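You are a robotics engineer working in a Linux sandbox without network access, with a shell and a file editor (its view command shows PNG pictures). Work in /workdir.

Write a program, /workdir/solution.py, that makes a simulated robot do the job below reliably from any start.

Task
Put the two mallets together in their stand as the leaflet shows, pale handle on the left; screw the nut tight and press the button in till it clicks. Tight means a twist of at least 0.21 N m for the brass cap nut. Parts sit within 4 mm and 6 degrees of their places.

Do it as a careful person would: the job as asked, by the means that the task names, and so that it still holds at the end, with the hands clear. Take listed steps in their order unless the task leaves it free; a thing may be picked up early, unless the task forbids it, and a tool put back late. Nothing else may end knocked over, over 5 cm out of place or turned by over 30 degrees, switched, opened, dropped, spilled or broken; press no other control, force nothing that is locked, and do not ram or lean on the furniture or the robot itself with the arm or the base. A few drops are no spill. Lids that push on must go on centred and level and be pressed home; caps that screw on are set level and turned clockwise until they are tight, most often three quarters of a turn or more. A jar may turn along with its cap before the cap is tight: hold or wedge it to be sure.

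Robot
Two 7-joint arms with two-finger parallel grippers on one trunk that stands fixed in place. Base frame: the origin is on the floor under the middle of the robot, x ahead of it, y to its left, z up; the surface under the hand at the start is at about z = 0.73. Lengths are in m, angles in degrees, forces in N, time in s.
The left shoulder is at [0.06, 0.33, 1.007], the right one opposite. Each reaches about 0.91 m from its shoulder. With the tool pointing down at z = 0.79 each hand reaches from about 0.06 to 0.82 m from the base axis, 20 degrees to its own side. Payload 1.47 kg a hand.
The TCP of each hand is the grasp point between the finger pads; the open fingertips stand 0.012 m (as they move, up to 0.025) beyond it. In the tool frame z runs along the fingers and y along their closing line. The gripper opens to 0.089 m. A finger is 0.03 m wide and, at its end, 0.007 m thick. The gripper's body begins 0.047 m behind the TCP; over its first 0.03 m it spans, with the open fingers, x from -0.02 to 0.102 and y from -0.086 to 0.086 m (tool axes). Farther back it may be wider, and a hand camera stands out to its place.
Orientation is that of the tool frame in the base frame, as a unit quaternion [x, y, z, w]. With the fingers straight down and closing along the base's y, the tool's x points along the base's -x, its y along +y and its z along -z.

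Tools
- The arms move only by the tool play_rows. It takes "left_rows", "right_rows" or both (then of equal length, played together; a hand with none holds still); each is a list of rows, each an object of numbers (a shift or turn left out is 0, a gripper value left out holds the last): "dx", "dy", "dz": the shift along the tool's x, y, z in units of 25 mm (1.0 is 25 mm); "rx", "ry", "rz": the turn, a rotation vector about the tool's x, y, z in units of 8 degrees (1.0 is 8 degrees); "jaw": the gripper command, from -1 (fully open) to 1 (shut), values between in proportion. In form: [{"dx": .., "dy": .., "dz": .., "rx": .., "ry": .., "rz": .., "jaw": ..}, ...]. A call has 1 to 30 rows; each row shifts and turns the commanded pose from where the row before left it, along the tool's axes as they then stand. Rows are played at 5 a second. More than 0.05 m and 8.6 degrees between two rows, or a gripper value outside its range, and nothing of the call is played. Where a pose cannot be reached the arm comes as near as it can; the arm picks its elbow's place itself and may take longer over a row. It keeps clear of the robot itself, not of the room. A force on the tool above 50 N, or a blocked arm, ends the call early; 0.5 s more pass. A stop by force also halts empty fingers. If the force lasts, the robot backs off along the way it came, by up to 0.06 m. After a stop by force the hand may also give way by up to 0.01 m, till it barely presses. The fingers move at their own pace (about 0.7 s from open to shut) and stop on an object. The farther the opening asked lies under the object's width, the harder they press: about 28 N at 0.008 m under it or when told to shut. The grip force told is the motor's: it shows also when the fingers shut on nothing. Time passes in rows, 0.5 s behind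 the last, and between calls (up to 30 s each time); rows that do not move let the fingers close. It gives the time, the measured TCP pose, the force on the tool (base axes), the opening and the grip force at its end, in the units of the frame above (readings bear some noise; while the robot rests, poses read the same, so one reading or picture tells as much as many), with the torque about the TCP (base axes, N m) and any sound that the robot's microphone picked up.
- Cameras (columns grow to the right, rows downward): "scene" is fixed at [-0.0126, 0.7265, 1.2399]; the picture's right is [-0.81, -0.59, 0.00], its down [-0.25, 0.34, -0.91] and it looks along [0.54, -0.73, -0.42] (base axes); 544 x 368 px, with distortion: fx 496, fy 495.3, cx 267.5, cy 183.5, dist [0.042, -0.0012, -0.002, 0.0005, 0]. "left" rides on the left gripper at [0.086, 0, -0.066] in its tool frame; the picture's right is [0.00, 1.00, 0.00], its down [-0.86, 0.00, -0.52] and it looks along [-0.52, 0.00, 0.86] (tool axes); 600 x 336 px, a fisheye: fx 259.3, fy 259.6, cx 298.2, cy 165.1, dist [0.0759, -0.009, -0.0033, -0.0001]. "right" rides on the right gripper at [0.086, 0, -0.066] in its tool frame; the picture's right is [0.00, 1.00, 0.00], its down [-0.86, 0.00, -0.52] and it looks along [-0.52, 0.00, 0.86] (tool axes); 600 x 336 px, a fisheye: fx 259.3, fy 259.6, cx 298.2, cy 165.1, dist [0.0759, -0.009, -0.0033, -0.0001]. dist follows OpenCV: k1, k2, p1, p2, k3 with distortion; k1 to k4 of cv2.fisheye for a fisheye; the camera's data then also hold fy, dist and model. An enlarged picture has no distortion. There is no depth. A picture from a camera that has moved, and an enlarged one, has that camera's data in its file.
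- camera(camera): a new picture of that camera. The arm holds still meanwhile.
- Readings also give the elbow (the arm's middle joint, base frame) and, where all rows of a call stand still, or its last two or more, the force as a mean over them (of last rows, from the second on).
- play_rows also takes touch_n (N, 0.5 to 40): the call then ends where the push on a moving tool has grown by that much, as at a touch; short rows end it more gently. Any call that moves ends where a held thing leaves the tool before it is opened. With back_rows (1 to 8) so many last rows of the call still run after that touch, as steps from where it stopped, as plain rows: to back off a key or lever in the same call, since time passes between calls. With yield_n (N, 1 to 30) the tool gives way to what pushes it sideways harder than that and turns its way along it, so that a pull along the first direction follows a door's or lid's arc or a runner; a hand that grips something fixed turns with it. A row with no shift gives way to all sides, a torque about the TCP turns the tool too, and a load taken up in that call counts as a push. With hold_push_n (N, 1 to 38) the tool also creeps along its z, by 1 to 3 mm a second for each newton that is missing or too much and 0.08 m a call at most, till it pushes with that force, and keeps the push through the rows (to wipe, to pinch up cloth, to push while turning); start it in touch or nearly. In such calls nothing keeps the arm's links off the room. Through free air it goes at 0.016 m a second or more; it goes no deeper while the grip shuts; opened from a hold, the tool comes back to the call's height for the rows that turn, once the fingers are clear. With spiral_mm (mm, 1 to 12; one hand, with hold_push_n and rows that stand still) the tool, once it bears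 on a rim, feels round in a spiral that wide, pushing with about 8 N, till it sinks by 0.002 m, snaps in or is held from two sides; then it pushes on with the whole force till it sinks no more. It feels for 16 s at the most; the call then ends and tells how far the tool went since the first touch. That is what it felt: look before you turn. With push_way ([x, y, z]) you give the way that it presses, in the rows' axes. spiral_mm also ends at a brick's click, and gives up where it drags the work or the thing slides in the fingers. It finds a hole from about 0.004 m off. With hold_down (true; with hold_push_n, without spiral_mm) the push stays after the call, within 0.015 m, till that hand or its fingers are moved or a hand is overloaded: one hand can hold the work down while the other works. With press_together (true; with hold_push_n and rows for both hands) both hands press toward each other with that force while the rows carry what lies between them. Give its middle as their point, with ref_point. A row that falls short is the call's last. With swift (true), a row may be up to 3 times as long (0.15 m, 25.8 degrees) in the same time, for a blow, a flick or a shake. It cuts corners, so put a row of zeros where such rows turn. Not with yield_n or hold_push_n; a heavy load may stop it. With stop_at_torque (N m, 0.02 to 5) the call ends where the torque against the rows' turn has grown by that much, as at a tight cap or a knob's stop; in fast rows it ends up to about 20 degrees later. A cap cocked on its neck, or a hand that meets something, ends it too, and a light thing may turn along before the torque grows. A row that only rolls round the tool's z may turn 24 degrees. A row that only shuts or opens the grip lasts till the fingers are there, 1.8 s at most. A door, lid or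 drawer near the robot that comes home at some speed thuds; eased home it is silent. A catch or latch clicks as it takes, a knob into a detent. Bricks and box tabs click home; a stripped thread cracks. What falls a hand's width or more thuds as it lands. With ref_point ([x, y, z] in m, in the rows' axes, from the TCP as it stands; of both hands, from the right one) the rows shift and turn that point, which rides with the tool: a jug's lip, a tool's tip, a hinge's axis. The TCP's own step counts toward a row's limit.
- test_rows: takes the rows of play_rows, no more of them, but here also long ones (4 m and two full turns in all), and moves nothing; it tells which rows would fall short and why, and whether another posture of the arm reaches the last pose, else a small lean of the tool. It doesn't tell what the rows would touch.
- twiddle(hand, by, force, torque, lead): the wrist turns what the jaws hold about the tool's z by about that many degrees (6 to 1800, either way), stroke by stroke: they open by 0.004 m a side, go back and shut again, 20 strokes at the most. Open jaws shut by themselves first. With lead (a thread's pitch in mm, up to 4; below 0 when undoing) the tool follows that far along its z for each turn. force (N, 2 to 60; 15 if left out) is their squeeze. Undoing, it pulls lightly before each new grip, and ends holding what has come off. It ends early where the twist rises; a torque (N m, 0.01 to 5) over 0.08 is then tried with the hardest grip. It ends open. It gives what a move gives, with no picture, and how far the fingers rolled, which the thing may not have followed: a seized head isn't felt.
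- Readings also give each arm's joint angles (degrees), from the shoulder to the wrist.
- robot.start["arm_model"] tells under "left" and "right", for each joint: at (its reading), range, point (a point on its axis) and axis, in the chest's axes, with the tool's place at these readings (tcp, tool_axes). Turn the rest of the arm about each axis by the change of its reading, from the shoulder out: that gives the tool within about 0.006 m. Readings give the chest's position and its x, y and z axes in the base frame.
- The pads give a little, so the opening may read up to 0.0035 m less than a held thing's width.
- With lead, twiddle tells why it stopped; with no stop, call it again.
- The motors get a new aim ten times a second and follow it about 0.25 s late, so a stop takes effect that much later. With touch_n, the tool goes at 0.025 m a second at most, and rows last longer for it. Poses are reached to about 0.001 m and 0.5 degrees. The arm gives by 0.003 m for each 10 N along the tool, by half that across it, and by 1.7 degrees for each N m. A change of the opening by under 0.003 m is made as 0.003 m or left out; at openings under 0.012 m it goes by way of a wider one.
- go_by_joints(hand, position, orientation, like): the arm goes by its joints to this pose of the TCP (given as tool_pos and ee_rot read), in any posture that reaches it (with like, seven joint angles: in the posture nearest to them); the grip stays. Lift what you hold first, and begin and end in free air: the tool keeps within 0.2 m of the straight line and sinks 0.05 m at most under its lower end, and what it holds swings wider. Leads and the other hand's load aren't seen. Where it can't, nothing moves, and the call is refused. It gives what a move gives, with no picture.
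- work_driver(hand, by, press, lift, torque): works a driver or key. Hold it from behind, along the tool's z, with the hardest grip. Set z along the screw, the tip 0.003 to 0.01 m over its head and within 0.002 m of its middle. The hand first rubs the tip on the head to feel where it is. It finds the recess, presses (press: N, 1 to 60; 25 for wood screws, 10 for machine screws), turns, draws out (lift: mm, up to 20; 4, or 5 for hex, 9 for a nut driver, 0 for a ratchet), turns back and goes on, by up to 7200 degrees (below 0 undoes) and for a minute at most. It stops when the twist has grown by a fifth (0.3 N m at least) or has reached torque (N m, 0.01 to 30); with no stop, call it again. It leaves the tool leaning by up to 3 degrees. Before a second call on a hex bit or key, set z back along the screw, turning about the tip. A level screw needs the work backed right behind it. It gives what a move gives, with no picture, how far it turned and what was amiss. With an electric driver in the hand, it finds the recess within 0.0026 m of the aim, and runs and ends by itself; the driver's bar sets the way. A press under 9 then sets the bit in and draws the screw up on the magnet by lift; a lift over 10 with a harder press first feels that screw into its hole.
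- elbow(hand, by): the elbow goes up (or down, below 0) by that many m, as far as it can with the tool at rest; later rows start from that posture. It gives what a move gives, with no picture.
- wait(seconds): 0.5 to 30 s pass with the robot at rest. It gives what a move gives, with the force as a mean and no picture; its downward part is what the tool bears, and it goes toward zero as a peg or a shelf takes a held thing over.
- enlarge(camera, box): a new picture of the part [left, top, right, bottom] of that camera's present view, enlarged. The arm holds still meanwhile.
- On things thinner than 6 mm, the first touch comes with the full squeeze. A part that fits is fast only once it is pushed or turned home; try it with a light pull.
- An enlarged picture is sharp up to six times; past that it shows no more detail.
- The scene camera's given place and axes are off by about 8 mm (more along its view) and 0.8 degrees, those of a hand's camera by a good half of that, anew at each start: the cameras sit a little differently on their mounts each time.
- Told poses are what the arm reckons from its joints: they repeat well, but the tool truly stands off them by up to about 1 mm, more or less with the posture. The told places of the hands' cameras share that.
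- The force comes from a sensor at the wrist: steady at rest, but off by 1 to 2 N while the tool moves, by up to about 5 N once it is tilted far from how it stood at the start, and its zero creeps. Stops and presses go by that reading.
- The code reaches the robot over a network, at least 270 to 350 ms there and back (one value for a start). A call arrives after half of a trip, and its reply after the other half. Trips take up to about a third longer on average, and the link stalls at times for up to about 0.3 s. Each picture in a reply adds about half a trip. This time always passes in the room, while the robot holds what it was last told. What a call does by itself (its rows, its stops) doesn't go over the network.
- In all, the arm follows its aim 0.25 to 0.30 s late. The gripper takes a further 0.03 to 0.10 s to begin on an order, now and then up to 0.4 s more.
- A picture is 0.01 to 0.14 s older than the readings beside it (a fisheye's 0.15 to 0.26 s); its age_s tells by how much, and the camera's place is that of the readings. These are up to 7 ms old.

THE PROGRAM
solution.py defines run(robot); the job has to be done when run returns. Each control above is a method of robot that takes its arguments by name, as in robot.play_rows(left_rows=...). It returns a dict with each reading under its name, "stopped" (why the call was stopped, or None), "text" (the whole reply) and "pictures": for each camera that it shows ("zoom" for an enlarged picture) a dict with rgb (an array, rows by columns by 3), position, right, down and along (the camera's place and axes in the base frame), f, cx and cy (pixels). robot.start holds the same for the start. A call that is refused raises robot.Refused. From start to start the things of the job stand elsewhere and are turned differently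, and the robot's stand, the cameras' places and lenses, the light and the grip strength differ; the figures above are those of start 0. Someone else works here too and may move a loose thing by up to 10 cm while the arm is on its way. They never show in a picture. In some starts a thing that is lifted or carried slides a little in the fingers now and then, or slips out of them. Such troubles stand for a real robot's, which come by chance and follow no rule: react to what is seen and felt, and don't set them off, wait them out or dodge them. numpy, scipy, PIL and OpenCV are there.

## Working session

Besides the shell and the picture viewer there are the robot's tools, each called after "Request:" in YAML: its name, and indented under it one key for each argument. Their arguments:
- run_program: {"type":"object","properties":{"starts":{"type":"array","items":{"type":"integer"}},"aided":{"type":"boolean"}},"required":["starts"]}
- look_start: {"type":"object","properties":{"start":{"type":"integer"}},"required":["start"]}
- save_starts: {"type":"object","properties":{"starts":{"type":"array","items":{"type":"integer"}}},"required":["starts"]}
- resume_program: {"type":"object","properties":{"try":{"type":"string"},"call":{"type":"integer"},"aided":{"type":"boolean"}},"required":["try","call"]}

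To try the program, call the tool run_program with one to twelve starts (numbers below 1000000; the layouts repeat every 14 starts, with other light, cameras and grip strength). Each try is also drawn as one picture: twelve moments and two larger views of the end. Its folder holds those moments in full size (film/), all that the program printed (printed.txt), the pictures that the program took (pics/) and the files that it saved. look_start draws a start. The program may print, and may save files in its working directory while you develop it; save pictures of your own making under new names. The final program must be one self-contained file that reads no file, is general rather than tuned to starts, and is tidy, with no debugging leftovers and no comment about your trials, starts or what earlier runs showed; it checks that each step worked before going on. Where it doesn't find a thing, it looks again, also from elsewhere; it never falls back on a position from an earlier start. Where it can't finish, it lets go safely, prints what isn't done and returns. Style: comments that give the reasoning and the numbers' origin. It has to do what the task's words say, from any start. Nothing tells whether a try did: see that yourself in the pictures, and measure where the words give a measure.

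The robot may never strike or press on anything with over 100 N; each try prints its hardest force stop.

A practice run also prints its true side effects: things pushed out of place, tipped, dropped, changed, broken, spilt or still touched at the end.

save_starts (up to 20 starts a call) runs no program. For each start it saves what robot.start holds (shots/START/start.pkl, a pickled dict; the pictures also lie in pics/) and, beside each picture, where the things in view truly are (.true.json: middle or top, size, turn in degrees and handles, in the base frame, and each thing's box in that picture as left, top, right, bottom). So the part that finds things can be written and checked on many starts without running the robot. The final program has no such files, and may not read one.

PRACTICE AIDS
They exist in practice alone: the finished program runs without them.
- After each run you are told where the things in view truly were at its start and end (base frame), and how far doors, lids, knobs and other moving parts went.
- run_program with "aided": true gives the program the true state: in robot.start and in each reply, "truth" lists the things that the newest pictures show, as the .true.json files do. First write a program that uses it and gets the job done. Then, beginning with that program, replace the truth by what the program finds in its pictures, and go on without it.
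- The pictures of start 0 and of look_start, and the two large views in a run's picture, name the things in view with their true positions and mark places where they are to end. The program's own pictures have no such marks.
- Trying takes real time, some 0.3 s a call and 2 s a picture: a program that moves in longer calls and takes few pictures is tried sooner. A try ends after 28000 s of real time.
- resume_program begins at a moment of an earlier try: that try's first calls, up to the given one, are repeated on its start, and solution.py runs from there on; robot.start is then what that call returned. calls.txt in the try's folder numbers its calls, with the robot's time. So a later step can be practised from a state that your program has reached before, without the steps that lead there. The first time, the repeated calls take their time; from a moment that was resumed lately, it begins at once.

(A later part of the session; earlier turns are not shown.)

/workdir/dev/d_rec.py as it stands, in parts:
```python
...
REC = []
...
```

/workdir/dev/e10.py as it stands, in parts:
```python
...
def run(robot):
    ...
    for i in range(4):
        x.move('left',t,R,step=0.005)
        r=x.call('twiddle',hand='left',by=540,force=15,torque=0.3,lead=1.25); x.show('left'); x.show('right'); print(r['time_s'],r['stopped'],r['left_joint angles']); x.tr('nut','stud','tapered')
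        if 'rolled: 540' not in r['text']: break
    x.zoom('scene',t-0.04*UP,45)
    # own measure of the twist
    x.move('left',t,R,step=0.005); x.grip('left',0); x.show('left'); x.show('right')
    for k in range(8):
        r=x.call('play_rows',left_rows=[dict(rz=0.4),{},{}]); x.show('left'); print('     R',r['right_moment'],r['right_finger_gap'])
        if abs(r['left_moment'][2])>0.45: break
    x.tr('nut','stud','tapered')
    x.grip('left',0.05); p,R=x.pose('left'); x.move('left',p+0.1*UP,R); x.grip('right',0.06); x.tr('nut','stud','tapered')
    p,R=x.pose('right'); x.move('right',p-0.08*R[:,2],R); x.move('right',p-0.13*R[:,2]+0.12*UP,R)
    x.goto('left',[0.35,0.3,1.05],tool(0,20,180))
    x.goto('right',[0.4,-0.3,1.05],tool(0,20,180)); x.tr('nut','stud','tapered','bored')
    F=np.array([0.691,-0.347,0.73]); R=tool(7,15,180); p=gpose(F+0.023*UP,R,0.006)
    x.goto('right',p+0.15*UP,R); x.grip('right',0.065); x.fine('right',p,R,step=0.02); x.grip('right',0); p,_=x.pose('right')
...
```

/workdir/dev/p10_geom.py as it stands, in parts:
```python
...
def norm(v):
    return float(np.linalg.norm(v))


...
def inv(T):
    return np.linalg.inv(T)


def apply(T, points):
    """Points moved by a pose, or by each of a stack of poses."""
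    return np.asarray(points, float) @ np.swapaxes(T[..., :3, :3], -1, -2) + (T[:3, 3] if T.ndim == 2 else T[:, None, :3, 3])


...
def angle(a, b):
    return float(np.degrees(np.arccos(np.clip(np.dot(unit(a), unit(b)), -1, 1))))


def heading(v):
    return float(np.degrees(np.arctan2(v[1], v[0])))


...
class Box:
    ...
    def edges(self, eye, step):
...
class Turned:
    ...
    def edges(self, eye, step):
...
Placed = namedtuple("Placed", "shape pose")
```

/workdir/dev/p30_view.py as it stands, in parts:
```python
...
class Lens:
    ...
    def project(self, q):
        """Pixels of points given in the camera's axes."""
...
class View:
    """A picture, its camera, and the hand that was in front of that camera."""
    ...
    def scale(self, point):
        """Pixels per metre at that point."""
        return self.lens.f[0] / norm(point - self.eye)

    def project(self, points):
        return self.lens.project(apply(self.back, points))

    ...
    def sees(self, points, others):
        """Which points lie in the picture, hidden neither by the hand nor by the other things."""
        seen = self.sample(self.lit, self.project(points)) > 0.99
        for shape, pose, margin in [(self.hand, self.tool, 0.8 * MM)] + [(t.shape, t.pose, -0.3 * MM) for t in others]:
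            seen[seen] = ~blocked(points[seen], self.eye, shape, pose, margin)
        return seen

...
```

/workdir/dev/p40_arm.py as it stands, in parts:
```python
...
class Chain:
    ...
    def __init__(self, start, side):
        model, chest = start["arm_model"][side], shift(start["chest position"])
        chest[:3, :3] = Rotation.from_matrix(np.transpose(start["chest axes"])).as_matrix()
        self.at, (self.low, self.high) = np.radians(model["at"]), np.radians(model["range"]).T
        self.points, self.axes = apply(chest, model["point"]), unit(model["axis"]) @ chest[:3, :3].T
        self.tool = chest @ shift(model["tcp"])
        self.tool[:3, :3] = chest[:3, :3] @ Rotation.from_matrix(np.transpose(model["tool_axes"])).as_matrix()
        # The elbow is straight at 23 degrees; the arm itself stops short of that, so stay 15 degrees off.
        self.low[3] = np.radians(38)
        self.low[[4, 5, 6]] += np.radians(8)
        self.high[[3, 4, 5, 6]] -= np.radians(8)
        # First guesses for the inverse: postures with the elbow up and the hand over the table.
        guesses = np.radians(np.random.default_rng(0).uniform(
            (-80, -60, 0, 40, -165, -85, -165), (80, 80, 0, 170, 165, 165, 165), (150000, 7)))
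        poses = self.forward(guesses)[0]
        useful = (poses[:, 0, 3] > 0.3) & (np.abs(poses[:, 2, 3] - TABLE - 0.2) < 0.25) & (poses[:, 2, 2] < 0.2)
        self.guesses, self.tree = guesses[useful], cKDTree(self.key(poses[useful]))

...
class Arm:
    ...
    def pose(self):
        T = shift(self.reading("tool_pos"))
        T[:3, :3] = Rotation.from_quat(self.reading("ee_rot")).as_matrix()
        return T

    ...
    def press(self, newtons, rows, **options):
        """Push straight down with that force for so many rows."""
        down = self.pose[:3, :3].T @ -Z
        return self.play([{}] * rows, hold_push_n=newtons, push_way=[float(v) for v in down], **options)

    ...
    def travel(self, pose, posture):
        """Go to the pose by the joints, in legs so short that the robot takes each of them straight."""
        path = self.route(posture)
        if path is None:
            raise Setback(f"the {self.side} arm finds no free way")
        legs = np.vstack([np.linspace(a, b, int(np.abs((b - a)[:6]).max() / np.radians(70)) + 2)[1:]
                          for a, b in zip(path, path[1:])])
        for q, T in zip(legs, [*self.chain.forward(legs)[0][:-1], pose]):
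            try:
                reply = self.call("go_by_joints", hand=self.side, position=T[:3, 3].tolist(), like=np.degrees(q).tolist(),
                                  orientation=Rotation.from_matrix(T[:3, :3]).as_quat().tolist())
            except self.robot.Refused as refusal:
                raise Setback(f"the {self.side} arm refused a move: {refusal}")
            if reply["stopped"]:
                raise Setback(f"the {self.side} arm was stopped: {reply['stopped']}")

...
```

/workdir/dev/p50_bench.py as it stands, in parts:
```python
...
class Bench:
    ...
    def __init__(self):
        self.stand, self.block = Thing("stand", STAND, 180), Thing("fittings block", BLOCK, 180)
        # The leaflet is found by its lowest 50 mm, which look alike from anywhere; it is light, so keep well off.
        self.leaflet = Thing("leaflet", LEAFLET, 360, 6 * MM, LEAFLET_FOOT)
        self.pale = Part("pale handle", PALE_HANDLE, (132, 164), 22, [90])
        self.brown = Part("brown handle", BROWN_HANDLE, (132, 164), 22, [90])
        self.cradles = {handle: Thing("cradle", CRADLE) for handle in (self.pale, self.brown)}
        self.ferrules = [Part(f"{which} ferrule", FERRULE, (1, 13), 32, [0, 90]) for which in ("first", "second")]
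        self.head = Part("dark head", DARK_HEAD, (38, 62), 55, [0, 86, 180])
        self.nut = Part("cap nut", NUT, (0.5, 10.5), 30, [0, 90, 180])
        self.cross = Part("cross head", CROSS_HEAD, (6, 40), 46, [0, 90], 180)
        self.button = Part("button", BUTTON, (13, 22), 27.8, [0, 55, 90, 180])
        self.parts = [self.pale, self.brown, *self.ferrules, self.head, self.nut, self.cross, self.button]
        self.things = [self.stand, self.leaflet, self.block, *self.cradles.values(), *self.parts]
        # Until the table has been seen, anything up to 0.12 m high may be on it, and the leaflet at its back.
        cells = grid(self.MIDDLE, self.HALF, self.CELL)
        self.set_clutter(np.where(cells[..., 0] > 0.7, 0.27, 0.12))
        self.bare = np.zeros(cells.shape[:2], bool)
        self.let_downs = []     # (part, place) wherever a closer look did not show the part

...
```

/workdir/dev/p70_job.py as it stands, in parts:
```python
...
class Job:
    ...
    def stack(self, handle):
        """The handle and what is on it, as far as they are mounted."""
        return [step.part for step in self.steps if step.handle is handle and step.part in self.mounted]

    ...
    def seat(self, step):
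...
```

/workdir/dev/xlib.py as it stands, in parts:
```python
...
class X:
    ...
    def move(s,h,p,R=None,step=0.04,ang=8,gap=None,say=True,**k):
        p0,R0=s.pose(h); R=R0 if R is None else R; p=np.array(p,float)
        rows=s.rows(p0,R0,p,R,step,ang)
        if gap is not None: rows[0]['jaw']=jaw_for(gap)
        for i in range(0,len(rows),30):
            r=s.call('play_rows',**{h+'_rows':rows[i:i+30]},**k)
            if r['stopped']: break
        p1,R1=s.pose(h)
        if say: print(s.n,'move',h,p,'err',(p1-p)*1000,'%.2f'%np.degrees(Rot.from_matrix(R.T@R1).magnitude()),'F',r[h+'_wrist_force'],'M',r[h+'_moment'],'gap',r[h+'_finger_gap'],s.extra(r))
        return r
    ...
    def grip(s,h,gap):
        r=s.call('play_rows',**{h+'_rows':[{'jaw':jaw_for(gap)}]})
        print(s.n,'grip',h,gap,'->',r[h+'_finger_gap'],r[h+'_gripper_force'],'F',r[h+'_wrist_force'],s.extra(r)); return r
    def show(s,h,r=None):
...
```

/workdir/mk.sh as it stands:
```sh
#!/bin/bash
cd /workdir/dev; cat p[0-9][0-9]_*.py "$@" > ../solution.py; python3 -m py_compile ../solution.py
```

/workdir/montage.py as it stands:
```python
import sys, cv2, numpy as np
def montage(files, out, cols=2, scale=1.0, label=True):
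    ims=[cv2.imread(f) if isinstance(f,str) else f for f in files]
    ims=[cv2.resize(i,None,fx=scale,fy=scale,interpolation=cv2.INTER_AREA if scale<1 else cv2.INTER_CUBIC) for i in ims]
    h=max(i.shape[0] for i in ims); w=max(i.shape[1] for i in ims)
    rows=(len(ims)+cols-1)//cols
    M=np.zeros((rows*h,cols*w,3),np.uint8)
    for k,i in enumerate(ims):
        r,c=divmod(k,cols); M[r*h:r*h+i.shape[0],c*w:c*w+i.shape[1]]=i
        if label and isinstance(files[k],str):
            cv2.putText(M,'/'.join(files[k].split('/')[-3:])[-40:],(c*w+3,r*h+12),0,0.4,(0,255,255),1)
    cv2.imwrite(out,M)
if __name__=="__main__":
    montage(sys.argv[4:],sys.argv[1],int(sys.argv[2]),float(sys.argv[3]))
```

```bash
cd /workdir/dev; cat p70_job.py; cat d_rec.py; cat s1.py; cat off.py
```

```text
# ---------------------------------------------------------------------------
# The job
# ---------------------------------------------------------------------------
# A step of the leaflet: the part, the handle that it belongs to, and three heights over that handle's butt (mm):
# of the part's foot when it is home, when it first meets the handle, and when the fingers let go of it.
Step = namedtuple("Step", "part handle home meets let_go")

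TIGHT = 0.3             # N m: the 0.21 asked for, and a margin for the wrist's reading
CONFIRMED, CLEAR_MATCH = 0.3, 0.55      # shares of a part's edges: the least to believe, and beyond doubt
LEAD = 1.25             # mm a turn: the M8 thread of the stud


class Job:
    def __init__(self, robot):
        self.bench = bench = Bench()
        readings = dict(robot.start)
        self.left, self.right = self.arms = [Arm(robot, side, readings, bench) for side in ("left", "right")]
        self.left.other, self.right.other = self.right, self.left
        pale, brown = bench.pale, bench.brown
        # The leaflet's order. The nut rests on the stud's tip until it is turned; the button's peg goes in
        # loosely by 5 mm and is pressed from there.
        self.steps = [Step(pale, pale, 0, 42, 0), Step(brown, brown, 0, 42, 0),
                      Step(bench.ferrules[0], pale, 120, 208, 120), Step(bench.ferrules[1], brown, 120, 180, 120),
                      Step(bench.head, pale, 134, 208, 134), Step(bench.nut, pale, 209, 218, 218),
                      Step(bench.cross, brown, 134, 180, 134), Step(bench.button, brown, 167, 180, 174)]
        self.mounted, self.done = [], []

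    # --- where things belong
    def hole(self, handle):
        """The pose of a handle that stands straight in its hole: the pale one on the left, toward +y."""
        return self.bench.stand.pose @ shift([0, HOLE_SPACING / 2 * (1 if handle is self.bench.pale else -1), HOLE_FLOOR])

    def stack(self, handle):
        """The handle and what is on it, as far as they are mounted."""
        return [step.part for step in self.steps if step.handle is handle and step.part in self.mounted]

    def on_axis(self, step, height):
        """The pose of the step's part with its foot that high (mm) on its handle, which may lean in the hole."""
        hole = self.hole(step.handle)
        handle = step.handle.pose if step.handle in self.mounted else hole
        # The cross head lies along the stand.
        return shift(apply(handle, height * MM * Z)) @ align(Z, handle[:3, 2]) @ turn(Z, heading(hole[:3, 1]))

    def seat(self, step):
        part, bench = step.part, self.bench
        top = apply(self.hole(step.handle), step.handle.shape.hull)[:, 2].max()
        aside = 0 if part is step.handle else part.shape.hull[:, 0].max() + 22 * MM
        # On the pale handle a bore has to be lifted over the stud too, which stands 10 mm above the tenon.
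        rise = (step.meets - step.let_go + 10 * (step.meets == 208)) * MM
        return Seat(part, self.on_axis(step, step.let_go), rise, aside, 7 * MM if part is bench.button else None, top,
                    exact=True, coaxial=part is bench.nut)

    # --- looking
    def survey(self):
        """Find the stand and the leaflet, and calibrate each hand's camera on the stand."""
        bench, views = self.bench, []
        self.right.rest()
        for x, y in ((0.62, 0.12), (0.57, 0.3), (0.62, -0.1), (0.72, 0.1)):
            views.append(overlook(self.left, np.array([x, y, TABLE])))
            bench.find(bench.stand, views, np.arange(-30, 31, 6))
            bench.find(bench.leaflet, views, np.arange(-24, 25, 4))
            if bench.stand.pose is not None and bench.leaflet.pose is not None:
                break
        else:
            raise Setback("the stand or its leaflet was not seen")
        # With the leaflet known, all else is lower than 0.1 m.
        bench.set_clutter(np.full(bench.bare.shape, 0.1))
        poses = []
        for arm in self.arms:
            arm.other.rest()
            views = [overlook(arm, bench.stand.middle), *circle_stand(arm, bench)]
            poses.append(bench.calibrate(arm.camera, views))
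        bench.stand.pose = blend(*poses, 0.5)
        bench.stand.pose[2, 3] = TABLE

    def take_stock(self, fallen=True):
        """Look over the whole table, find every loose thing afresh, and map what else is there."""
        bench, views = self.bench, []
        loose = [part for part in bench.parts if part not in self.mounted]
        # Points from the stand's foot; the second round is only for parts that the first did not show.
        for points in ([(-0.1, -0.45), (-0.12, -0.15), (0.06, -0.2), (0.04, 0.05), (-0.1, 0.28)],
                       [(-0.16, 0.05), (0.1, 0.3), (0.15, -0.05), (0.05, -0.45), (-0.16, -0.3)]):
            for point in bench.stand.pose[:3, 3] + np.pad(points, ((0, 0), (0, 1))):
                arm = self.left if point[1] > 0 else self.right
                arm.other.rest()
                arm.grip(FULL_GAP)
                with contextlib.suppress(Setback):
                    views.append(overlook(arm, point))
            for thing in (bench.block, *loose):
                thing.pose = None
            bench.find(bench.block, views)
            bench.find_parts(loose, views, fallen)
            if all(part.pose is not None for part in loose):
                break
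            fallen = True
        seen = bench.examine(bench.leaflet, views, bench.leaflet.pose)
        if seen[0] > SURE:
            bench.leaflet.pose = seen[1]
        bench.map_clutter(views)

    def measure_stack(self, arm, handle):
        """See how a handle leans in its hole. Returns how well the picture confirms the uppermost part."""
        stack = self.stack(handle)
        top = apply(handle.pose, handle.shape.hull[:, 2].max() * Z)
        view = arm.photo(np.vstack([top + 28 * MM * np.vstack([np.eye(3), -np.eye(3)]), *(t.points() for t in stack[1:][-1:])]))
        others = self.bench.known(stack) + ([Placed(arm.load.shape, arm.pose @ arm.load_pose)] if arm.load else [])
        pivot = apply(handle.pose, 20 * MM * Z)

        def move(v):
            return about(pivot, nudge(v))

        # The hole leaves the handle 1.5 degrees of play each way.
        spread = (0.7, 0.7, 1.0, 1.0, 1.0, 3 if self.bench.cross in stack else 0.01)
        fits = [fit([view], stack, move, spread, 2 * MM, others, (0, 0, 0, a, b, 0)) for a in (0, -1.1, 1.1) for b in (0, -1.1, 1.1)]
        v, support = max(fits, key=lambda f: f[1].sum() + f[1][-1])
        if support[-1] > CONFIRMED:
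            for part in stack:
                part.pose = move(v) @ part.pose
        return support[-1]

    def measure_load(self, arm):
        """See how the part lies in the fingers. It can have slid along the pads, or swung between them."""
        part, tool = arm.load, arm.pose
        pose, pivot = tool @ arm.load_pose, (fingertip(part.width) - 8 * MM) * Z
        view = arm.photo(apply(pose, part.shape.hull * 1.3 - 0.3 * part.shape.middle))

        def move(v):
            return tool @ about(pivot, nudge(v)) @ inv(tool)

        fits = []
        for far, swing in ((0, 0), (4, 7), (9, 16)):
            starts = {(x, 0, z, 0, ry, 0) for x in (-far, 0, far) for z in (-far, 0, far) for ry in (-swing, 0, swing)}
            fits += [fit([view], [Placed(part.shape, pose)], move, (3, 1, 3, 0.3, 4, 0.3), 2.5 * MM, (), s) for s in starts]
            v, support = max(fits, key=lambda f: f[1][0])
            if support[0] > CLEAR_MATCH:
                break
        if support[0] < CONFIRMED:
            raise Setback(f"the {part.name} cannot be made out in the fingers")
        arm.load_pose = inv(tool) @ move(v) @ pose
        return norm(v[:3]) * MM, norm(v[3:])

    # --- taking and putting
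    def check_hold(self, arm):
        """The pads give by up to 3.5 mm; any other opening means that the part is gone, or is held askew."""
        if not -6 * MM < arm.gap - arm.load.width < 3 * MM:
            raise Setback(f"the fingers are {arm.gap / MM:.0f} mm apart on the {arm.load.name}")

    def take(self, part, plan):
        arm = plan.arm
        arm.other.rest()
        arm.grip(part.width + OPENING)
        arm.travel(plan.way[0], plan.posture)
        # Someone may have moved it meanwhile, so look again from close by.
        view = arm.photo(apply(part.pose, part.shape.hull * 1.5 - 0.5 * part.shape.middle))
        mark, pose = self.bench.examine(part, [view], part.pose, 8 * MM)
        if mark < SURE:
            self.bench.let_downs.append((part, part.middle))
            raise Setback(f"the {part.name} is not where it was seen")
        way = pose @ inv(part.pose) @ plan.way
        part.pose = pose
        arm.slide(way[0])
        if arm.slide(way[-1], touch_n=5)["stopped"] and arm.pose[2, 3] > way[-1][2, 3] + 1.5 * MM:
            arm.slide(way[0])
            raise Setback(f"the fingers met something on their way to the {part.name}")
        arm.settle(way[-1], np.zeros(3))
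        arm.grip(0)
        arm.load, arm.load_pose, part.pose = part, inv(plan.grasp), None
        try:
            self.check_hold(arm)
        except Setback:
            self.let_go(arm, way[0])
            raise
        arm.slide(way[0])
        self.check_hold(arm)

    def let_go(self, arm, clear):
        """Open the fingers, and rise to the height of the pose `clear`."""
        part, opening = arm.load, max(arm.load.width, arm.gap) + OPENING
        part.pose, arm.load = arm.pose @ arm.load_pose, None
        arm.grip(opening)
        arm.slide(shift((clear[2, 3] - arm.pose[2, 3]) * Z) @ arm.pose)

    def present(self, arm, seat):
        """Carry the load to the seat and measure it in the fingers. Returns the pose that it is to get."""
        for _ in range(3):
            grasp = inv(arm.load_pose)
            ways = seat.ways(grasp)
            detour = np.array([norm(rotvec(inv(arm.pose) @ way[0])) for way in ways])
            cost, i, posture = best_placing(arm, seat, grasp, np.minimum(detour / 60, 0.5), arm.other.q)
            if not np.isfinite(cost):
                raise Setback(f"there is no way to place the {arm.load.name} as it lies in the fingers")
            try:
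                arm.travel(ways[i, 0], posture)
            finally:
                self.check_hold(arm)
            slid, swung = self.measure_load(arm)
            if slid < 5 * MM and swung < 5:
                break
        return seat.goals[i]

    def lower(self, arm, goal, start):
        """Hold the load's foot `start` over the goal, then feel down along its axis. Returns how far short it stops."""
        axis, tool = goal[:3, 2] if goal[2, 2] > 0.95 else Z, goal @ inv(arm.load_pose)

        def short():
            return (apply(arm.pose @ arm.load_pose, np.zeros(3)) - goal[:3, 3]) @ axis

        arm.slide(shift(max(short(), start) * axis) @ tool)
        arm.slide(shift(start * axis) @ tool)
        arm.settle(shift(start * axis) @ tool, arm.load_pose[:3, 3])
        touched = arm.slide(shift(-6 * MM * axis) @ tool, 5 * MM, touch_n=4)["stopped"]
        self.check_hold(arm)
        return short() if touched else -np.inf

    def put_down(self, arm, seat):
        goal = self.present(arm, seat)
        short = self.lower(arm, goal, 8 * MM)
        clear = shift(lift_over(arm.pose, seat.top + 30 * MM) * Z) @ arm.pose
        if abs(short) > 4 * MM:
            arm.slide(clear)
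            raise Setback(f"the {seat.part.name} did not meet the table where it should")
        self.let_go(arm, clear)

    def detour(self, part, seat, later, limit):
        """A plan and a spot on the table for the part, from where it gets to the seat at a cost under `limit`.
        Failing that, one where it at least lies the better way up."""
        now, stopgap = np.argmax([lie[2, :3] @ part.pose[2, :3] for lie in part.lies]), None
        spots = free_spots(self.bench, self.arms, part)
        for k, lie in enumerate(part.lies):
            rest = resting(part.shape, lie)
            plans = list(itertools.islice(takings(self.arms, part.pose, Seat(part, rest)), 10))
            yaws = range(0, part.period or 360, 45) if part.turns_matter(lie) else [0]
            for spot, yaw in itertools.product(spots if plans else (), yaws):
                there = Seat(part, shift(spot) @ turn(Z, yaw) @ rest)
                plan = best_plan(plans, there, 4)
                if plan.cost < limit:
                    with later():
                        if best_plan(takings(self.arms, there.pose, seat), seat, 2).cost < min(limit, AWKWARD):
                            return plan, there
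                    if k < now and not stopgap:
                        stopgap = plan, there
        return stopgap

    def fetch(self, step, later=contextlib.nullcontext):
        """A plan that takes the step's part to its seat. If there is no good one, as the bench will be `later`,
        the part is first moved to a free place on the table, which hands it over or turns it round."""
        part = step.part
        for _ in range(5):
            if part.pose is None:
                raise Setback(f"the {part.name} was not found")
            with later():
                seat = self.seat(step)
                plan = best_plan(takings(self.arms, part.pose, seat), seat)
            move = plan.cost > AWKWARD and self.detour(part, seat, later, plan.cost - 1)
            if not move:
                break
            self.take(part, move[0])
            self.put_down(move[0].arm, move[1])
        if move or not np.isfinite(plan.cost):
            raise Setback(f"no arm can bring the {part.name} to its place")
        return plan

    @contextlib.contextmanager
    def as_before(self, step):
        """Lets the bench be for a while as it will be when that step's turn comes."""
        earlier = [s for s in self.steps[:self.steps.index(step)] if s.part not in self.mounted]
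        poses = [s.part.pose for s in earlier]
        for s in earlier:
            s.part.pose = self.on_axis(s, s.home)
        try:
            yield
        finally:
            for s, pose in zip(earlier, poses):
                s.part.pose = pose

    # --- the steps
    def bring(self, arm, step):
        """Bring the load onto its handle, or into its hole, as far as it goes by itself."""
        part, depth = step.part, (step.meets - step.let_go) * MM
        for _ in range(4):
            seat = self.seat(step)
            goal = self.present(arm, seat)
            if part is not step.handle:
                if self.measure_stack(arm, step.handle) < CONFIRMED:
                    raise Setback(f"the {step.handle.name} does not show as it should")
                goal = self.on_axis(step, step.let_go) @ inv(seat.pose) @ goal
            short = self.lower(arm, goal, depth + 4 * MM)
            if 2.5 * MM < short < depth - 2.5 * MM:
                # It has entered but binds: push it on, giving way to the sides.
                arm.press(8, 25, yield_n=2)
                self.check_hold(arm)
                short = (arm.pose @ arm.load_pose)[2, 3] - goal[2, 3]
            if -4 * MM < short < 2.5 * MM:
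                return
            arm.slide(shift((seat.rise + HOVER - max(short, -6 * MM)) * goal[:3, 2]) @ arm.pose)
            self.check_hold(arm)
        raise Setback(f"the {part.name} does not go into its place")

    def leave(self, arm, step, height):
        """Let go of the part, and see that it stays with its foot that high (mm) on the handle."""
        part = step.part
        self.let_go(arm, shift(lift_over(arm.pose, self.seat(step).top + 25 * MM) * Z) @ arm.pose)
        part.pose = self.on_axis(step, height)
        self.mounted.append(part)
        if self.measure_stack(arm, step.handle) < CONFIRMED:
            self.mounted.remove(part)
            raise Setback(f"the {part.name} does not show in its place")

    def steady(self, arm, handle):
        """Take the handle by its waist, 88 mm over the butt: it would turn along with the nut."""
        waist = apply(handle.pose, 88 * MM * Z)
        options = list(itertools.product(range(-60, 61, 10), (77, 68, 85, 60), (0, 180)))
        ways = np.array([[shift(waist) @ leaning(arm.bearing(waist) + side, tilt) @ turn(Z, roll) @ shift(-back * MM * Z)
                          for back in (70, 50, 30, 10)] for side, tilt, roll in options])
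        cost, i, posture = best_way(arm, ways, 50 * MM, np.array([abs(tilt - 77) / 20 for _, tilt, _ in options]), beside=arm.other.q)
        if not np.isfinite(cost):
            raise Setback(f"the {arm.side} hand cannot get at the {handle.name}")
        arm.grip(50 * MM)
        arm.travel(ways[i, 0], posture)
        arm.way_back = ways[i, 0]
        if arm.slide(ways[i, -1], touch_n=5)["stopped"]:
            raise Setback(f"the fingers met something on their way to the {handle.name}")
        arm.settle(ways[i, -1], np.zeros(3))
        arm.grip(0)
        if not 20 * MM < arm.gap < 34 * MM:
            raise Setback(f"the {handle.name} is not between the fingers")

    def stop_steadying(self, arm):
        if arm.way_back is not None:
            arm.grip(50 * MM)
            arm.slide(arm.way_back)
            arm.way_back = None

    def screw(self, arm, step):
        """Turn the nut on until it is tight."""
        tool = arm.pose
        # After a first turn the nut stays on by itself. The fingers then go down to just over the head, where
        # they reach the nut on all its way: the tool does not follow the thread far enough.
        low = self.on_axis(step, step.home) @ inv(arm.load_pose)
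        tool[:3, 3] = low[:3, 3]
        for by in (360, 900, 900, 900, 900, 900):
            reply = arm.call("twiddle", hand=arm.side, by=by, force=15, torque=TIGHT, lead=LEAD)
            if reply["stopped"]:
                break
            arm.slide(tool, 5 * MM)
        if "torque asked for" not in (reply["stopped"] or ""):
            self.let_go(arm, shift(45 * MM * Z) @ arm.pose)
            raise Setback(f"the nut did not get tight: {reply['stopped'] or 'it turns on and on'}")

    def press_button(self, step):
        """Press the button with the shut fingertips, harder and harder, until it clicks."""
        button = step.part
        crown = apply(button.pose, button.shape.hull[:, 2].max() * Z)
        options = list(itertools.product(EVERY_YAW, (0, 10, 20, 30)))
        # A leaning tool bears on the lower edge of its tips.
        ways = np.array([[shift(crown + up * MM * Z) @ leaning(yaw, tilt) @ shift([(PAD - 3 * MM) * bool(tilt), 0, -fingertip(0)])
                          for up in (20, 5, -9)] for yaw, tilt in options])
        costs = np.array([tilt / 10 for _, tilt in options])
        (cost, i, posture), arm = min(((best_way(arm, ways, 0, costs, [button, self.bench.cross, step.handle]), arm)
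                                       for arm in self.arms), key=lambda f: f[0][0] + 0.5 * f[1].at_rest())
        if not np.isfinite(cost):
            raise Setback("no arm reaches the button")
        arm.other.rest()
        arm.grip(0)
        arm.travel(ways[i, 0], posture)
        arm.settle(ways[i, 1], np.zeros(3))
        heard = False
        if arm.slide(ways[i, 2], 4 * MM, touch_n=3)["stopped"]:
            for newtons in (8, 15, 22, 30, 38):
                heard = heard or bool(arm.press(newtons, 10).get("heard"))
                if heard:
                    break
        arm.slide(shift(55 * MM * Z) @ ways[i, 0])
        arm.grip(FULL_GAP)
        button.pose = self.on_axis(step, step.home)
        if not heard or self.measure_stack(arm, step.handle) < CONFIRMED:
            raise Setback("the button did not click home")

    def do(self, step):
        bench, part = self.bench, step.part
        if part not in self.mounted:
            plan = self.fetch(step)
            arm = plan.arm
            self.take(part, plan)
            try:
                if part is bench.nut:
                    self.present(arm, self.seat(step))
                    self.steady(arm.other, step.handle)
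                self.bring(arm, step)
                if part is bench.nut:
                    self.screw(arm, step)
            finally:
                self.stop_steadying(arm.other)
            self.leave(arm, step, step.home if part is bench.nut else step.let_go)
        if part is bench.button:
            self.press_button(step)
        self.done.append(step)

    def run(self):
        self.survey()
        self.take_stock(fallen=False)
        # A part that lies close to the stand may be out of reach once the handles stand: move it beforehand.
        for step in self.steps[4:]:
            if step.part is not self.bench.nut:
                with contextlib.suppress(Setback):
                    self.fetch(step, functools.partial(self.as_before, step))
        for step in self.steps:
            self.do(step)
        for arm in self.arms:
            arm.rest()


import pickle, time
np.set_printoptions(precision=4, suppress=True, linewidth=170)
REC = []
_vi = View.__init__
def _init(self, picture, camera, tool, gap):
    _vi(self, picture, camera, tool, gap); self.n = len(REC)
    REC.append(dict(pic=picture, tool=tool, gap=gap, side=camera.side, mount=camera.mount, hue=camera.table_hue))
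View.__init__ = _init
_ai = Arm.__init__
def _init2(self, robot, side, *a):
    _ai(self, robot, side, *a); self.camera.side = side
Arm.__init__ = _init2
def run(robot):
    bench, readings = Bench(), dict(robot.start)
    left, right = arms = [Arm(robot, side, readings, bench) for side in ("left", "right")]
    left.other, right.other = right, left
    out = {}
    try:
        t0=time.process_time()
        right.rest(); views = []
        views += [overlook(left, np.array([x, y, TABLE])) for x, y in ((0.57, 0.38), (0.62, 0.12))]
        bench.stand.pose, m = bench.find(bench.stand, views, turns=np.arange(-30, 31, 6)); print('stand', bench.stand.middle, m)
        bench.leaflet.pose, m = bench.find(bench.leaflet, views, turns=np.arange(-24, 25, 4)); print('leaflet', m, bench.leaflet.pose is not None and (bench.leaflet.pose[:3,3], heading(bench.leaflet.pose[:3,0])))
        bench.set_clutter(np.full(bench.bare.shape, 0.1))
        for arm in arms:
            if arm is right: views += [overlook(right, np.array([x, y, TABLE])) for x, y in ((0.57, -0.36), (0.62, -0.1))]
            cv = circle_stand(arm, bench); arm.rest()
            T = bench.calibrate(arm.camera, cv + views[-1:]); print(arm.side, T[:3, 3], heading(T[:3, 0]), arm.camera.mount[:3, 3] * 1000, rotvec(arm.camera.mount), time.process_time()-t0, readings['left_tool_pos'])
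    finally:
        pickle.dump(dict(rec=REC, start=robot.start), open('rec.pkl', 'wb'))
# offline harness: rebuild the survey of a recorded run
import sys,glob,pickle,time; sys.path.insert(0,'/workdir'); sys.path.insert(0,'/workdir/dev')
import numpy as np
ns={}
exec(''.join(open(f).read() for f in sorted(glob.glob('/workdir/dev/p[0-9][0-9]_*.py'))),ns)
globals().update({k:v for k,v in ns.items() if not k.startswith('__')})
from lay import layout
from montage import montage
np.set_printoptions(precision=4, suppress=True, linewidth=170)
def load(path):
    d=pickle.load(open(path,'rb')); st=d['start']; cams={}
    for side in('left','right'):
        T=shift(st[side+'_tool_pos']); T[:3,:3]=Rotation.from_quat(st[side+'_ee_rot']).as_matrix()
        cams[side]=Camera(st['pictures'][side],T); cams[side].side=side
    views=[View(r['pic'],cams[r['side']],r['tool'],r['gap']) for r in d['rec']]
    return d,cams,views
def survey(L):
    d,cams,views=load(glob.glob(f'/workdir/runs/01[45]_start{L}/rec.pkl')[0]); b=Bench()
    learn_table_hue(views[0]); learn_table_hue(views[5])
    b.find(b.stand,views[:2],turns=np.arange(-30,31,6))
    Ts=[b.calibrate(cams['left'],views[2:5]+views[1:2]),b.calibrate(cams['right'],views[7:10]+views[6:7])]
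    for v in views: v.take_mount()
    b.stand.pose=blend(*Ts,.5)
    return d,cams,views,b
def cached(L):
    import os
    f=f'/workdir/dev/cache/{L}.pkl'
    if not os.path.exists(f):
        d,cams,views,b=survey(L); pickle.dump(({k:(c.mount,c.table_hue) for k,c in cams.items()},b.stand.pose),open(f,'wb')); return d,cams,views,b
    d,cams,views=load(glob.glob(f'/workdir/runs/01[45]_start{L}/rec.pkl')[0]); b=Bench(); m,b.stand.pose=pickle.load(open(f,'rb'))
    for k,c in cams.items(): c.mount,c.table_hue=m[k]
    for v in views: v.take_mount()
    return d,cams,views,b
NAMES={'pale studded handle':'pale','brown bored handle':'brown','dark tapered head':'head','pale cross head':'cross','brass cap nut':'nut','dark wooden button':'button','fittings block':'block'}
def draw(view,things,col=(0,255,0)):
    im=np.ascontiguousarray(view.smooth[...,::-1].astype(np.uint8))
    for t in things:
        if t.pose is None: continue
        p,_=t.shape.edges(apply(inv(t.pose),view.eye),2.5/view.scale(t.middle)); P=apply(t.pose,p); P=P[view.sees(P,[])]
        for u in np.round(view.project(P)).astype(int):
            if 0<=u[0]<im.shape[1] and 0<=u[1]<im.shape[0]: im[u[1],u[0]]=col
    return im
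```

```bash
cd /workdir/dev; cat > d_log.py <<'EOF'


# ---- development logging (not part of the final program)
import pickle, time, traceback, sys
np.set_printoptions(precision=4, suppress=True, linewidth=170)
LOG = open('log.txt', 'w'); REC = []; TRUTH = {}; CALLS = [0]; NOW = [0.0]
def L(*a):
    print(f'[{CALLS[0]} {NOW[0]:.0f}s cpu{time.process_time():.0f}]', *a, file=LOG, flush=True)
_print = print
class Proxy:
    def __init__(self, robot):
        self._r = robot; self.start = robot.start; self.Refused = robot.Refused
    def __getattr__(self, name):
        f = getattr(self._r, name)
        def call(**k):
            try:
                r = f(**k)
            except self.Refused as e:
                L('  REFUSED', name, str(e)[:300]); raise
            CALLS[0] += 1; NOW[0] = r.get('time_s', NOW[0])
            for t in r.get('truth', []) or []:
                TRUTH[t.get('name')] = t
            side = k.get('hand') or k.get('camera') or ('left' if 'left_rows' in k else 'right')
            a = {x: (len(v) if x.endswith('rows') else v) for x, v in k.items() if x not in ('position', 'orientation', 'like', 'hand', 'camera', 'push_way')}
            if side + '_tool_pos' in r:
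                L('  ', name, side, a, np.array(r[side + '_tool_pos']), 'F', r.get(side + '_wrist_force'), 'M', r.get(side + '_moment'), 'gap', r.get(side + '_finger_gap'), r.get(side + '_gripper_force'), (r.get('stopped') or '')[:110], r.get('heard') or '', r.get('fingers rolled') or '')
            else:
                L('  ', name, side, a)
            return r
        return call
_vi = View.__init__
def _init(self, picture, camera, tool, gap):
    _vi(self, picture, camera, tool, gap); self.n = len(REC)
    REC.append(dict(pic=picture, tool=tool, gap=gap, side=camera.side, mount=camera.mount, hue=camera.table_hue, call=CALLS[0], truth=dict(TRUTH),
                    poses={t.name: t.pose for t in JOB[0].bench.things} if JOB else None,
                    load={a.side: (a.load.name, a.load_pose) for a in JOB[0].arms if a.load} if JOB else None))
View.__init__ = _init
_ai = Arm.__init__
def _init2(self, robot, side, *a):
    _ai(self, robot, side, *a); self.camera.side = side
Arm.__init__ = _init2
JOB = []; LASTVIEW = [None]
_photo = Arm.photo
def _ph(self, *a, **k):
    LASTVIEW[0] = _photo(self, *a, **k); return LASTVIEW[0]
Arm.photo = _ph
def overlay(tag, things):
    view = LASTVIEW[0]
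    im = np.ascontiguousarray(np.asarray(REC[view.n]['pic']['rgb'])[..., ::-1].astype(np.uint8))
    for t in things:
        if t.pose is None: continue
        p, _ = t.shape.edges(apply(inv(t.pose), view.eye), 4 / view.scale(apply(t.pose, t.shape.middle))); P = apply(t.pose, p); P = P[view.sees(P, [o for o in things if o is not t and o.pose is not None])]
        for u in np.round(view.project(P)).astype(int):
            if 0 <= u[0] < im.shape[1] and 0 <= u[1] < im.shape[0]: im[u[1], u[0]] = (0, 255, 0)
    cv2.putText(im, f'{CALLS[0]} {tag}', (5, 20), 0, 0.6, (255, 255, 255), 2)
    cv2.imwrite(f'ov{CALLS[0]:04d}.png', im)
_fit = fit; FITS = []
def fit(*a, **k):
    r = _fit(*a, **k); FITS.append(r); return r
TN = {'pale handle': 'pale studded handle', 'brown handle': 'brown bored handle', 'dark head': 'dark tapered head', 'cross head': 'pale cross head', 'cap nut': 'brass cap nut', 'button': 'dark wooden button'}
def tr(name, mid):
    c = [t for n, t in TRUTH.items() if n == TN.get(name, name) or ('ferrule' in name and 'ferrule' in n)]
    if not c: return ''
    t = min(c, key=lambda t: norm(np.array(t.get('middle', t.get('top'))) - mid))
    return f" truth-err {np.round((mid - np.array(t.get('middle', t.get('top')))) * 1000, 1)}"
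def desc(x):
    if isinstance(x, Step): return x.part.name
    if isinstance(x, Thing): return x.name
    if isinstance(x, Arm): return x.side
    if isinstance(x, Seat): return f'seat({x.part.name} {x.pose[:3, 3]})'
    if isinstance(x, Plan): return f'plan({x.cost:.2f} {x.arm and x.arm.side} tilt {x.way is not None and round(angle(x.way[-1][:3, 2], -Z))} at {x.grasp is not None and np.round(inv(x.grasp)[:3, 3] * 1000, 1)})'
    if isinstance(x, np.ndarray): return str(x[:3, 3]) if x.shape == (4, 4) else str(x.shape if x.size > 8 else x)
    if isinstance(x, (tuple, list)): return '(' + ', '.join(map(desc, x[:6])) + ')'
    if isinstance(x, float): return f'{x:.4f}'
    return str(x)[:40]
def traced(cls, name):
    f = getattr(cls, name)
    def g(self, *a, **k):
        L('>', name, *map(desc, a)); FITS.clear()
        try:
            r = f(self, *a, **k)
        except Setback as e:
            L('< SETBACK', name, e)
            if name == 'measure_load': L('   fits', [np.round(x[1], 2) for x in FITS]); overlay('FAILED load', [Placed(a[0].load.shape, a[0].pose @ a[0].load_pose)])
            raise
        if name == 'measure_load':
            v, s = max(FITS, key=lambda f: f[1][0]); P = a[0].pose @ a[0].load_pose
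            L('   LOAD', a[0].load.name, np.round(v, 1), np.round(s, 2), len(FITS), tr(a[0].load.name, apply(P, a[0].load.shape.middle))); overlay(f'load {s[0]:.2f}', [Placed(a[0].load.shape, P)])
        elif name == 'measure_stack':
            v, s = max(FITS, key=lambda f: f[1].sum() + f[1][-1]); st = self.stack(a[1])
            L('   STACK', a[1].name, np.round(v, 1), np.round(s, 2), 'lean', np.round(np.degrees(a[1].pose[:2, 2]), 2), tr(st[-1].name, st[-1].middle) if st else ''); overlay(f'stack {np.round(s, 2)}', st + ([Placed(a[0].load.shape, a[0].pose @ a[0].load_pose)] if a[0].load else []))
        elif name in ('take_stock', 'survey'):
            for t in self.bench.things: L('   ', t.name, t.pose is not None and (t.middle, round(heading(t.pose[:3, 0])), round(angle(t.pose[:3, 2], Z)), tr(t.name, t.middle)))
        elif r is not None: L('<', name, desc(r))
        return r
    setattr(cls, name, g)
for _n in dir(Job):
    if not _n.startswith('_') and _n not in ('hole', 'stack', 'on_axis', 'seat', 'check_hold', 'as_before', 'run') and callable(getattr(Job, _n)) and not getattr(getattr(Job, _n), 'quiet', 0): traced(Job, _n)
_ex = Bench.examine
def _examine(self, thing, views, pose, *a):
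    r = _ex(self, thing, views, pose, *a)
    if len(views) == 1 and isinstance(thing, Part):
        L('   EXAMINE', thing.name, round(r[0], 2), 'moved', np.round((apply(r[1], thing.shape.middle) - apply(pose, thing.shape.middle)) * 1000, 1), tr(thing.name, apply(r[1], thing.shape.middle))); overlay(f'examine {r[0]:.2f}', [Placed(thing.shape, r[1])])
    return r
Bench.examine = _examine
_ad = Bench.adopt
def _adopt(self, found):
    _ad(self, found)
    L('   MARKS', [(t.name, round(m, 2), t.pose is p) for m, p, t in sorted(found, key=lambda f: -f[0]) if m > 0.7])
Bench.adopt = _adopt
_ji = Job.__init__
def _jinit(self, robot):
    _ji(self, robot); JOB.append(self)
Job.__init__ = _jinit
_run = run
def run(robot):
    try:
        _run(Proxy(robot))
    except Exception:
        L(traceback.format_exc()); print(traceback.format_exc()[-600:])
    finally:
        L('end'); print('calls', CALLS[0], 'time', NOW[0], 'cpu', round(time.process_time()))
        pickle.dump(dict(rec=REC, start=robot.start), open('rec.pkl', 'wb'))
EOF
cat >> p70_job.py <<'EOF'


def run(robot):
    Job(robot).run()
EOF
/workdir/mk.sh d_log.py; head -c 600 /workdir/start0/pics/*.true.json 2>/dev/null; ls /workdir/shots | head -3; head -c 900 /workdir/shots/0/pics/*scene*.true.json 2>/dev/null || ls /workdir/shots/0
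```

```text
0
1
10
{"time_s": 0.0, "things": [{"name": "pale studded handle", "centre": [0.548, 0.295, 0.758], "size": [0.031, 0.031, 0.218], "yaw": -116.0, "tilt": 90, "foot_top_z": [0.742, 0.773], "box": [125, 234, 176, 313]}, {"name": "brass ferrule", "centre": [0.52, -0.163, 0.757], "size": [0.031, 0.031, 0.014], "yaw": -85.0, "tilt": 0, "foot_top_z": [0.75, 0.764], "box": [301, 171, 314, 182]}, {"name": "dark tapered head", "centre": [0.509, -0.011, 0.767], "size": [0.055, 0.055, 0.075], "yaw": -11.0, "tilt": 0, "foot_top_z": [0.73, 0.805], "box": [259, 178, 287, 220]}, {"name": "brown bored handle", "centre": [0.562, 0.366, 0.758], "size": [0.031, 0.031, 0.18], "yaw": -116.0, "tilt": 90, "foot_top_z": [0.742, 0.773], "box": [87, 252, 129, 330]}, {"name": "brass ferrule", "centre": [0.525, -0.213, 0.757], "size": [0.031, 0.031, 0.014], "yaw": -85.0, "tilt": 0, "foot_top_z": [0.75, 0.764], "box": [310,
```

```bash
cd /workdir/dev; python3 - <<'EOF'
s=open('d_log.py').read()
s=s.replace("""            for t in r.get('truth', []) or []:
                TRUTH[t.get('name')] = t
""","""            tl = r.get('truth', []) or []
            for t in tl:
                TRUTH[t['name']] = [u for u in tl if u['name'] == t['name']]
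""")
s=s.replace("""    c = [t for n, t in TRUTH.items() if n == TN.get(name, name) or ('ferrule' in name and 'ferrule' in n)]
    if not c: return ''
    t = min(c, key=lambda t: norm(np.array(t.get('middle', t.get('top'))) - mid))
    return f" truth-err {np.round((mid - np.array(t.get('middle', t.get('top')))) * 1000, 1)}\"""","""    c = [t for n, ts in TRUTH.items() for t in ts if 'centre' in t and (n == TN.get(name, name) or ('ferrule' in name and 'ferrule' in n))]
    if not c: return ''
    t = min(c, key=lambda t: norm(np.array(t['centre']) - mid))
    return f" truth-err {np.round((mid - np.array(t['centre'])) * 1000, 1)} tilt {t.get('tilt')}\"""")
open('d_log.py','w').write(s)
EOF
/workdir/mk.sh d_log.py; grep -n "truth-err" d_log.py
```

```text
66:    return f" truth-err {np.round((mid - np.array(t['centre'])) * 1000, 1)} tilt {t.get('tilt')}"
```

Request:
run_program:
  starts: [0]
  aided: true

```text
start 0: the program ran to its end; ended at 107 s after 42 calls; force stops 0; side effects: none; picture: runs/017_start0/film.png
truly, at the start (base frame, m): pale studded handle middle [0.548, 0.295, 0.758], turned -116.0 degrees; brass ferrule middle [0.52, -0.163, 0.757], turned -85.0 degrees; dark tapered head middle [0.509, -0.011, 0.767], turned -11.0 degrees; brown bored handle middle [0.562, 0.366, 0.758], turned -116.0 degrees; brass ferrule middle [0.525, -0.213, 0.757], turned -85.0 degrees; pale cross head middle [0.691, -0.347, 0.753], turned -173.0 degrees; brass cap nut middle [0.529, -0.26, 0.758], turned -85.0 degrees; dark wooden button middle [0.452, -0.213, 0.742], turned 68.0 degrees; fittings block middle [0.527, -0.235, 0.74], turned -85.0 degrees; handle cradle middle [0.528, 0.344, 0.741], turned -116.0 degrees; mallet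 leaflet middle [0.792, -0.021, 0.863], turned -96.0 degrees
truly, at the end (base frame, m): pale studded handle middle [0.548, 0.295, 0.758], turned -116.0 degrees; brass ferrule middle [0.52, -0.163, 0.757], turned -85.0 degrees; dark tapered head middle [0.509, -0.011, 0.767], turned -11.0 degrees; brown bored handle middle [0.562, 0.366, 0.758], turned -116.0 degrees; brass ferrule middle [0.525, -0.213, 0.757], turned -85.0 degrees; pale cross head middle [0.691, -0.347, 0.753], turned -173.0 degrees; brass cap nut middle [0.529, -0.26, 0.758], turned -85.0 degrees; dark wooden button middle [0.452, -0.213, 0.742], turned 68.0 degrees; handle cradle middle [0.528, 0.344, 0.741], turned -116.0 degrees; mallet leaflet middle [0.792, -0.021, 0.863], turned -96.0 degrees; pale segment middle [0.475, -0.519, 0.741], turned -80.0 degrees; fittings block middle [0.527, -0.235, 0.74], turned -85.0 degrees; pale segment middle [0.547, -0.519, 0.741], turned -82.0 degrees; pale segment middle [0.475, -0.597, 0.741], turned -106.0 degrees; red segment middle [0.547, -0.597, 0.741], turned -115.0 degrees
 1799, in run
    _run(Proxy(robot))
    ~~~~^^^^^^^^^^^^^^
  File "solution.py", line 1680, in run
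    Job(robot).run()
    ~~~~~~~~~~~~~~^^
  File "solution.py", line 1674, in run
    self.do(step)
    ~~~~~~~^^^^^^
  File "solution.py", line 1762, in g
    r = f(self, *a, **k)
  File "solution.py", line 1650, in do
    self.take(part, plan)
    ~~~~~~~~~^^^^^^^^^^^^
  File "solution.py", line 1762, in g
    r = f(self, *a, **k)
  File "solution.py", line 1424, in take
    raise Setback(f"the {part.name} is not where it was seen")
<run_path>.Setback: the pale handle is not where it was seen

calls 42 time 106.3 cpu 33
```

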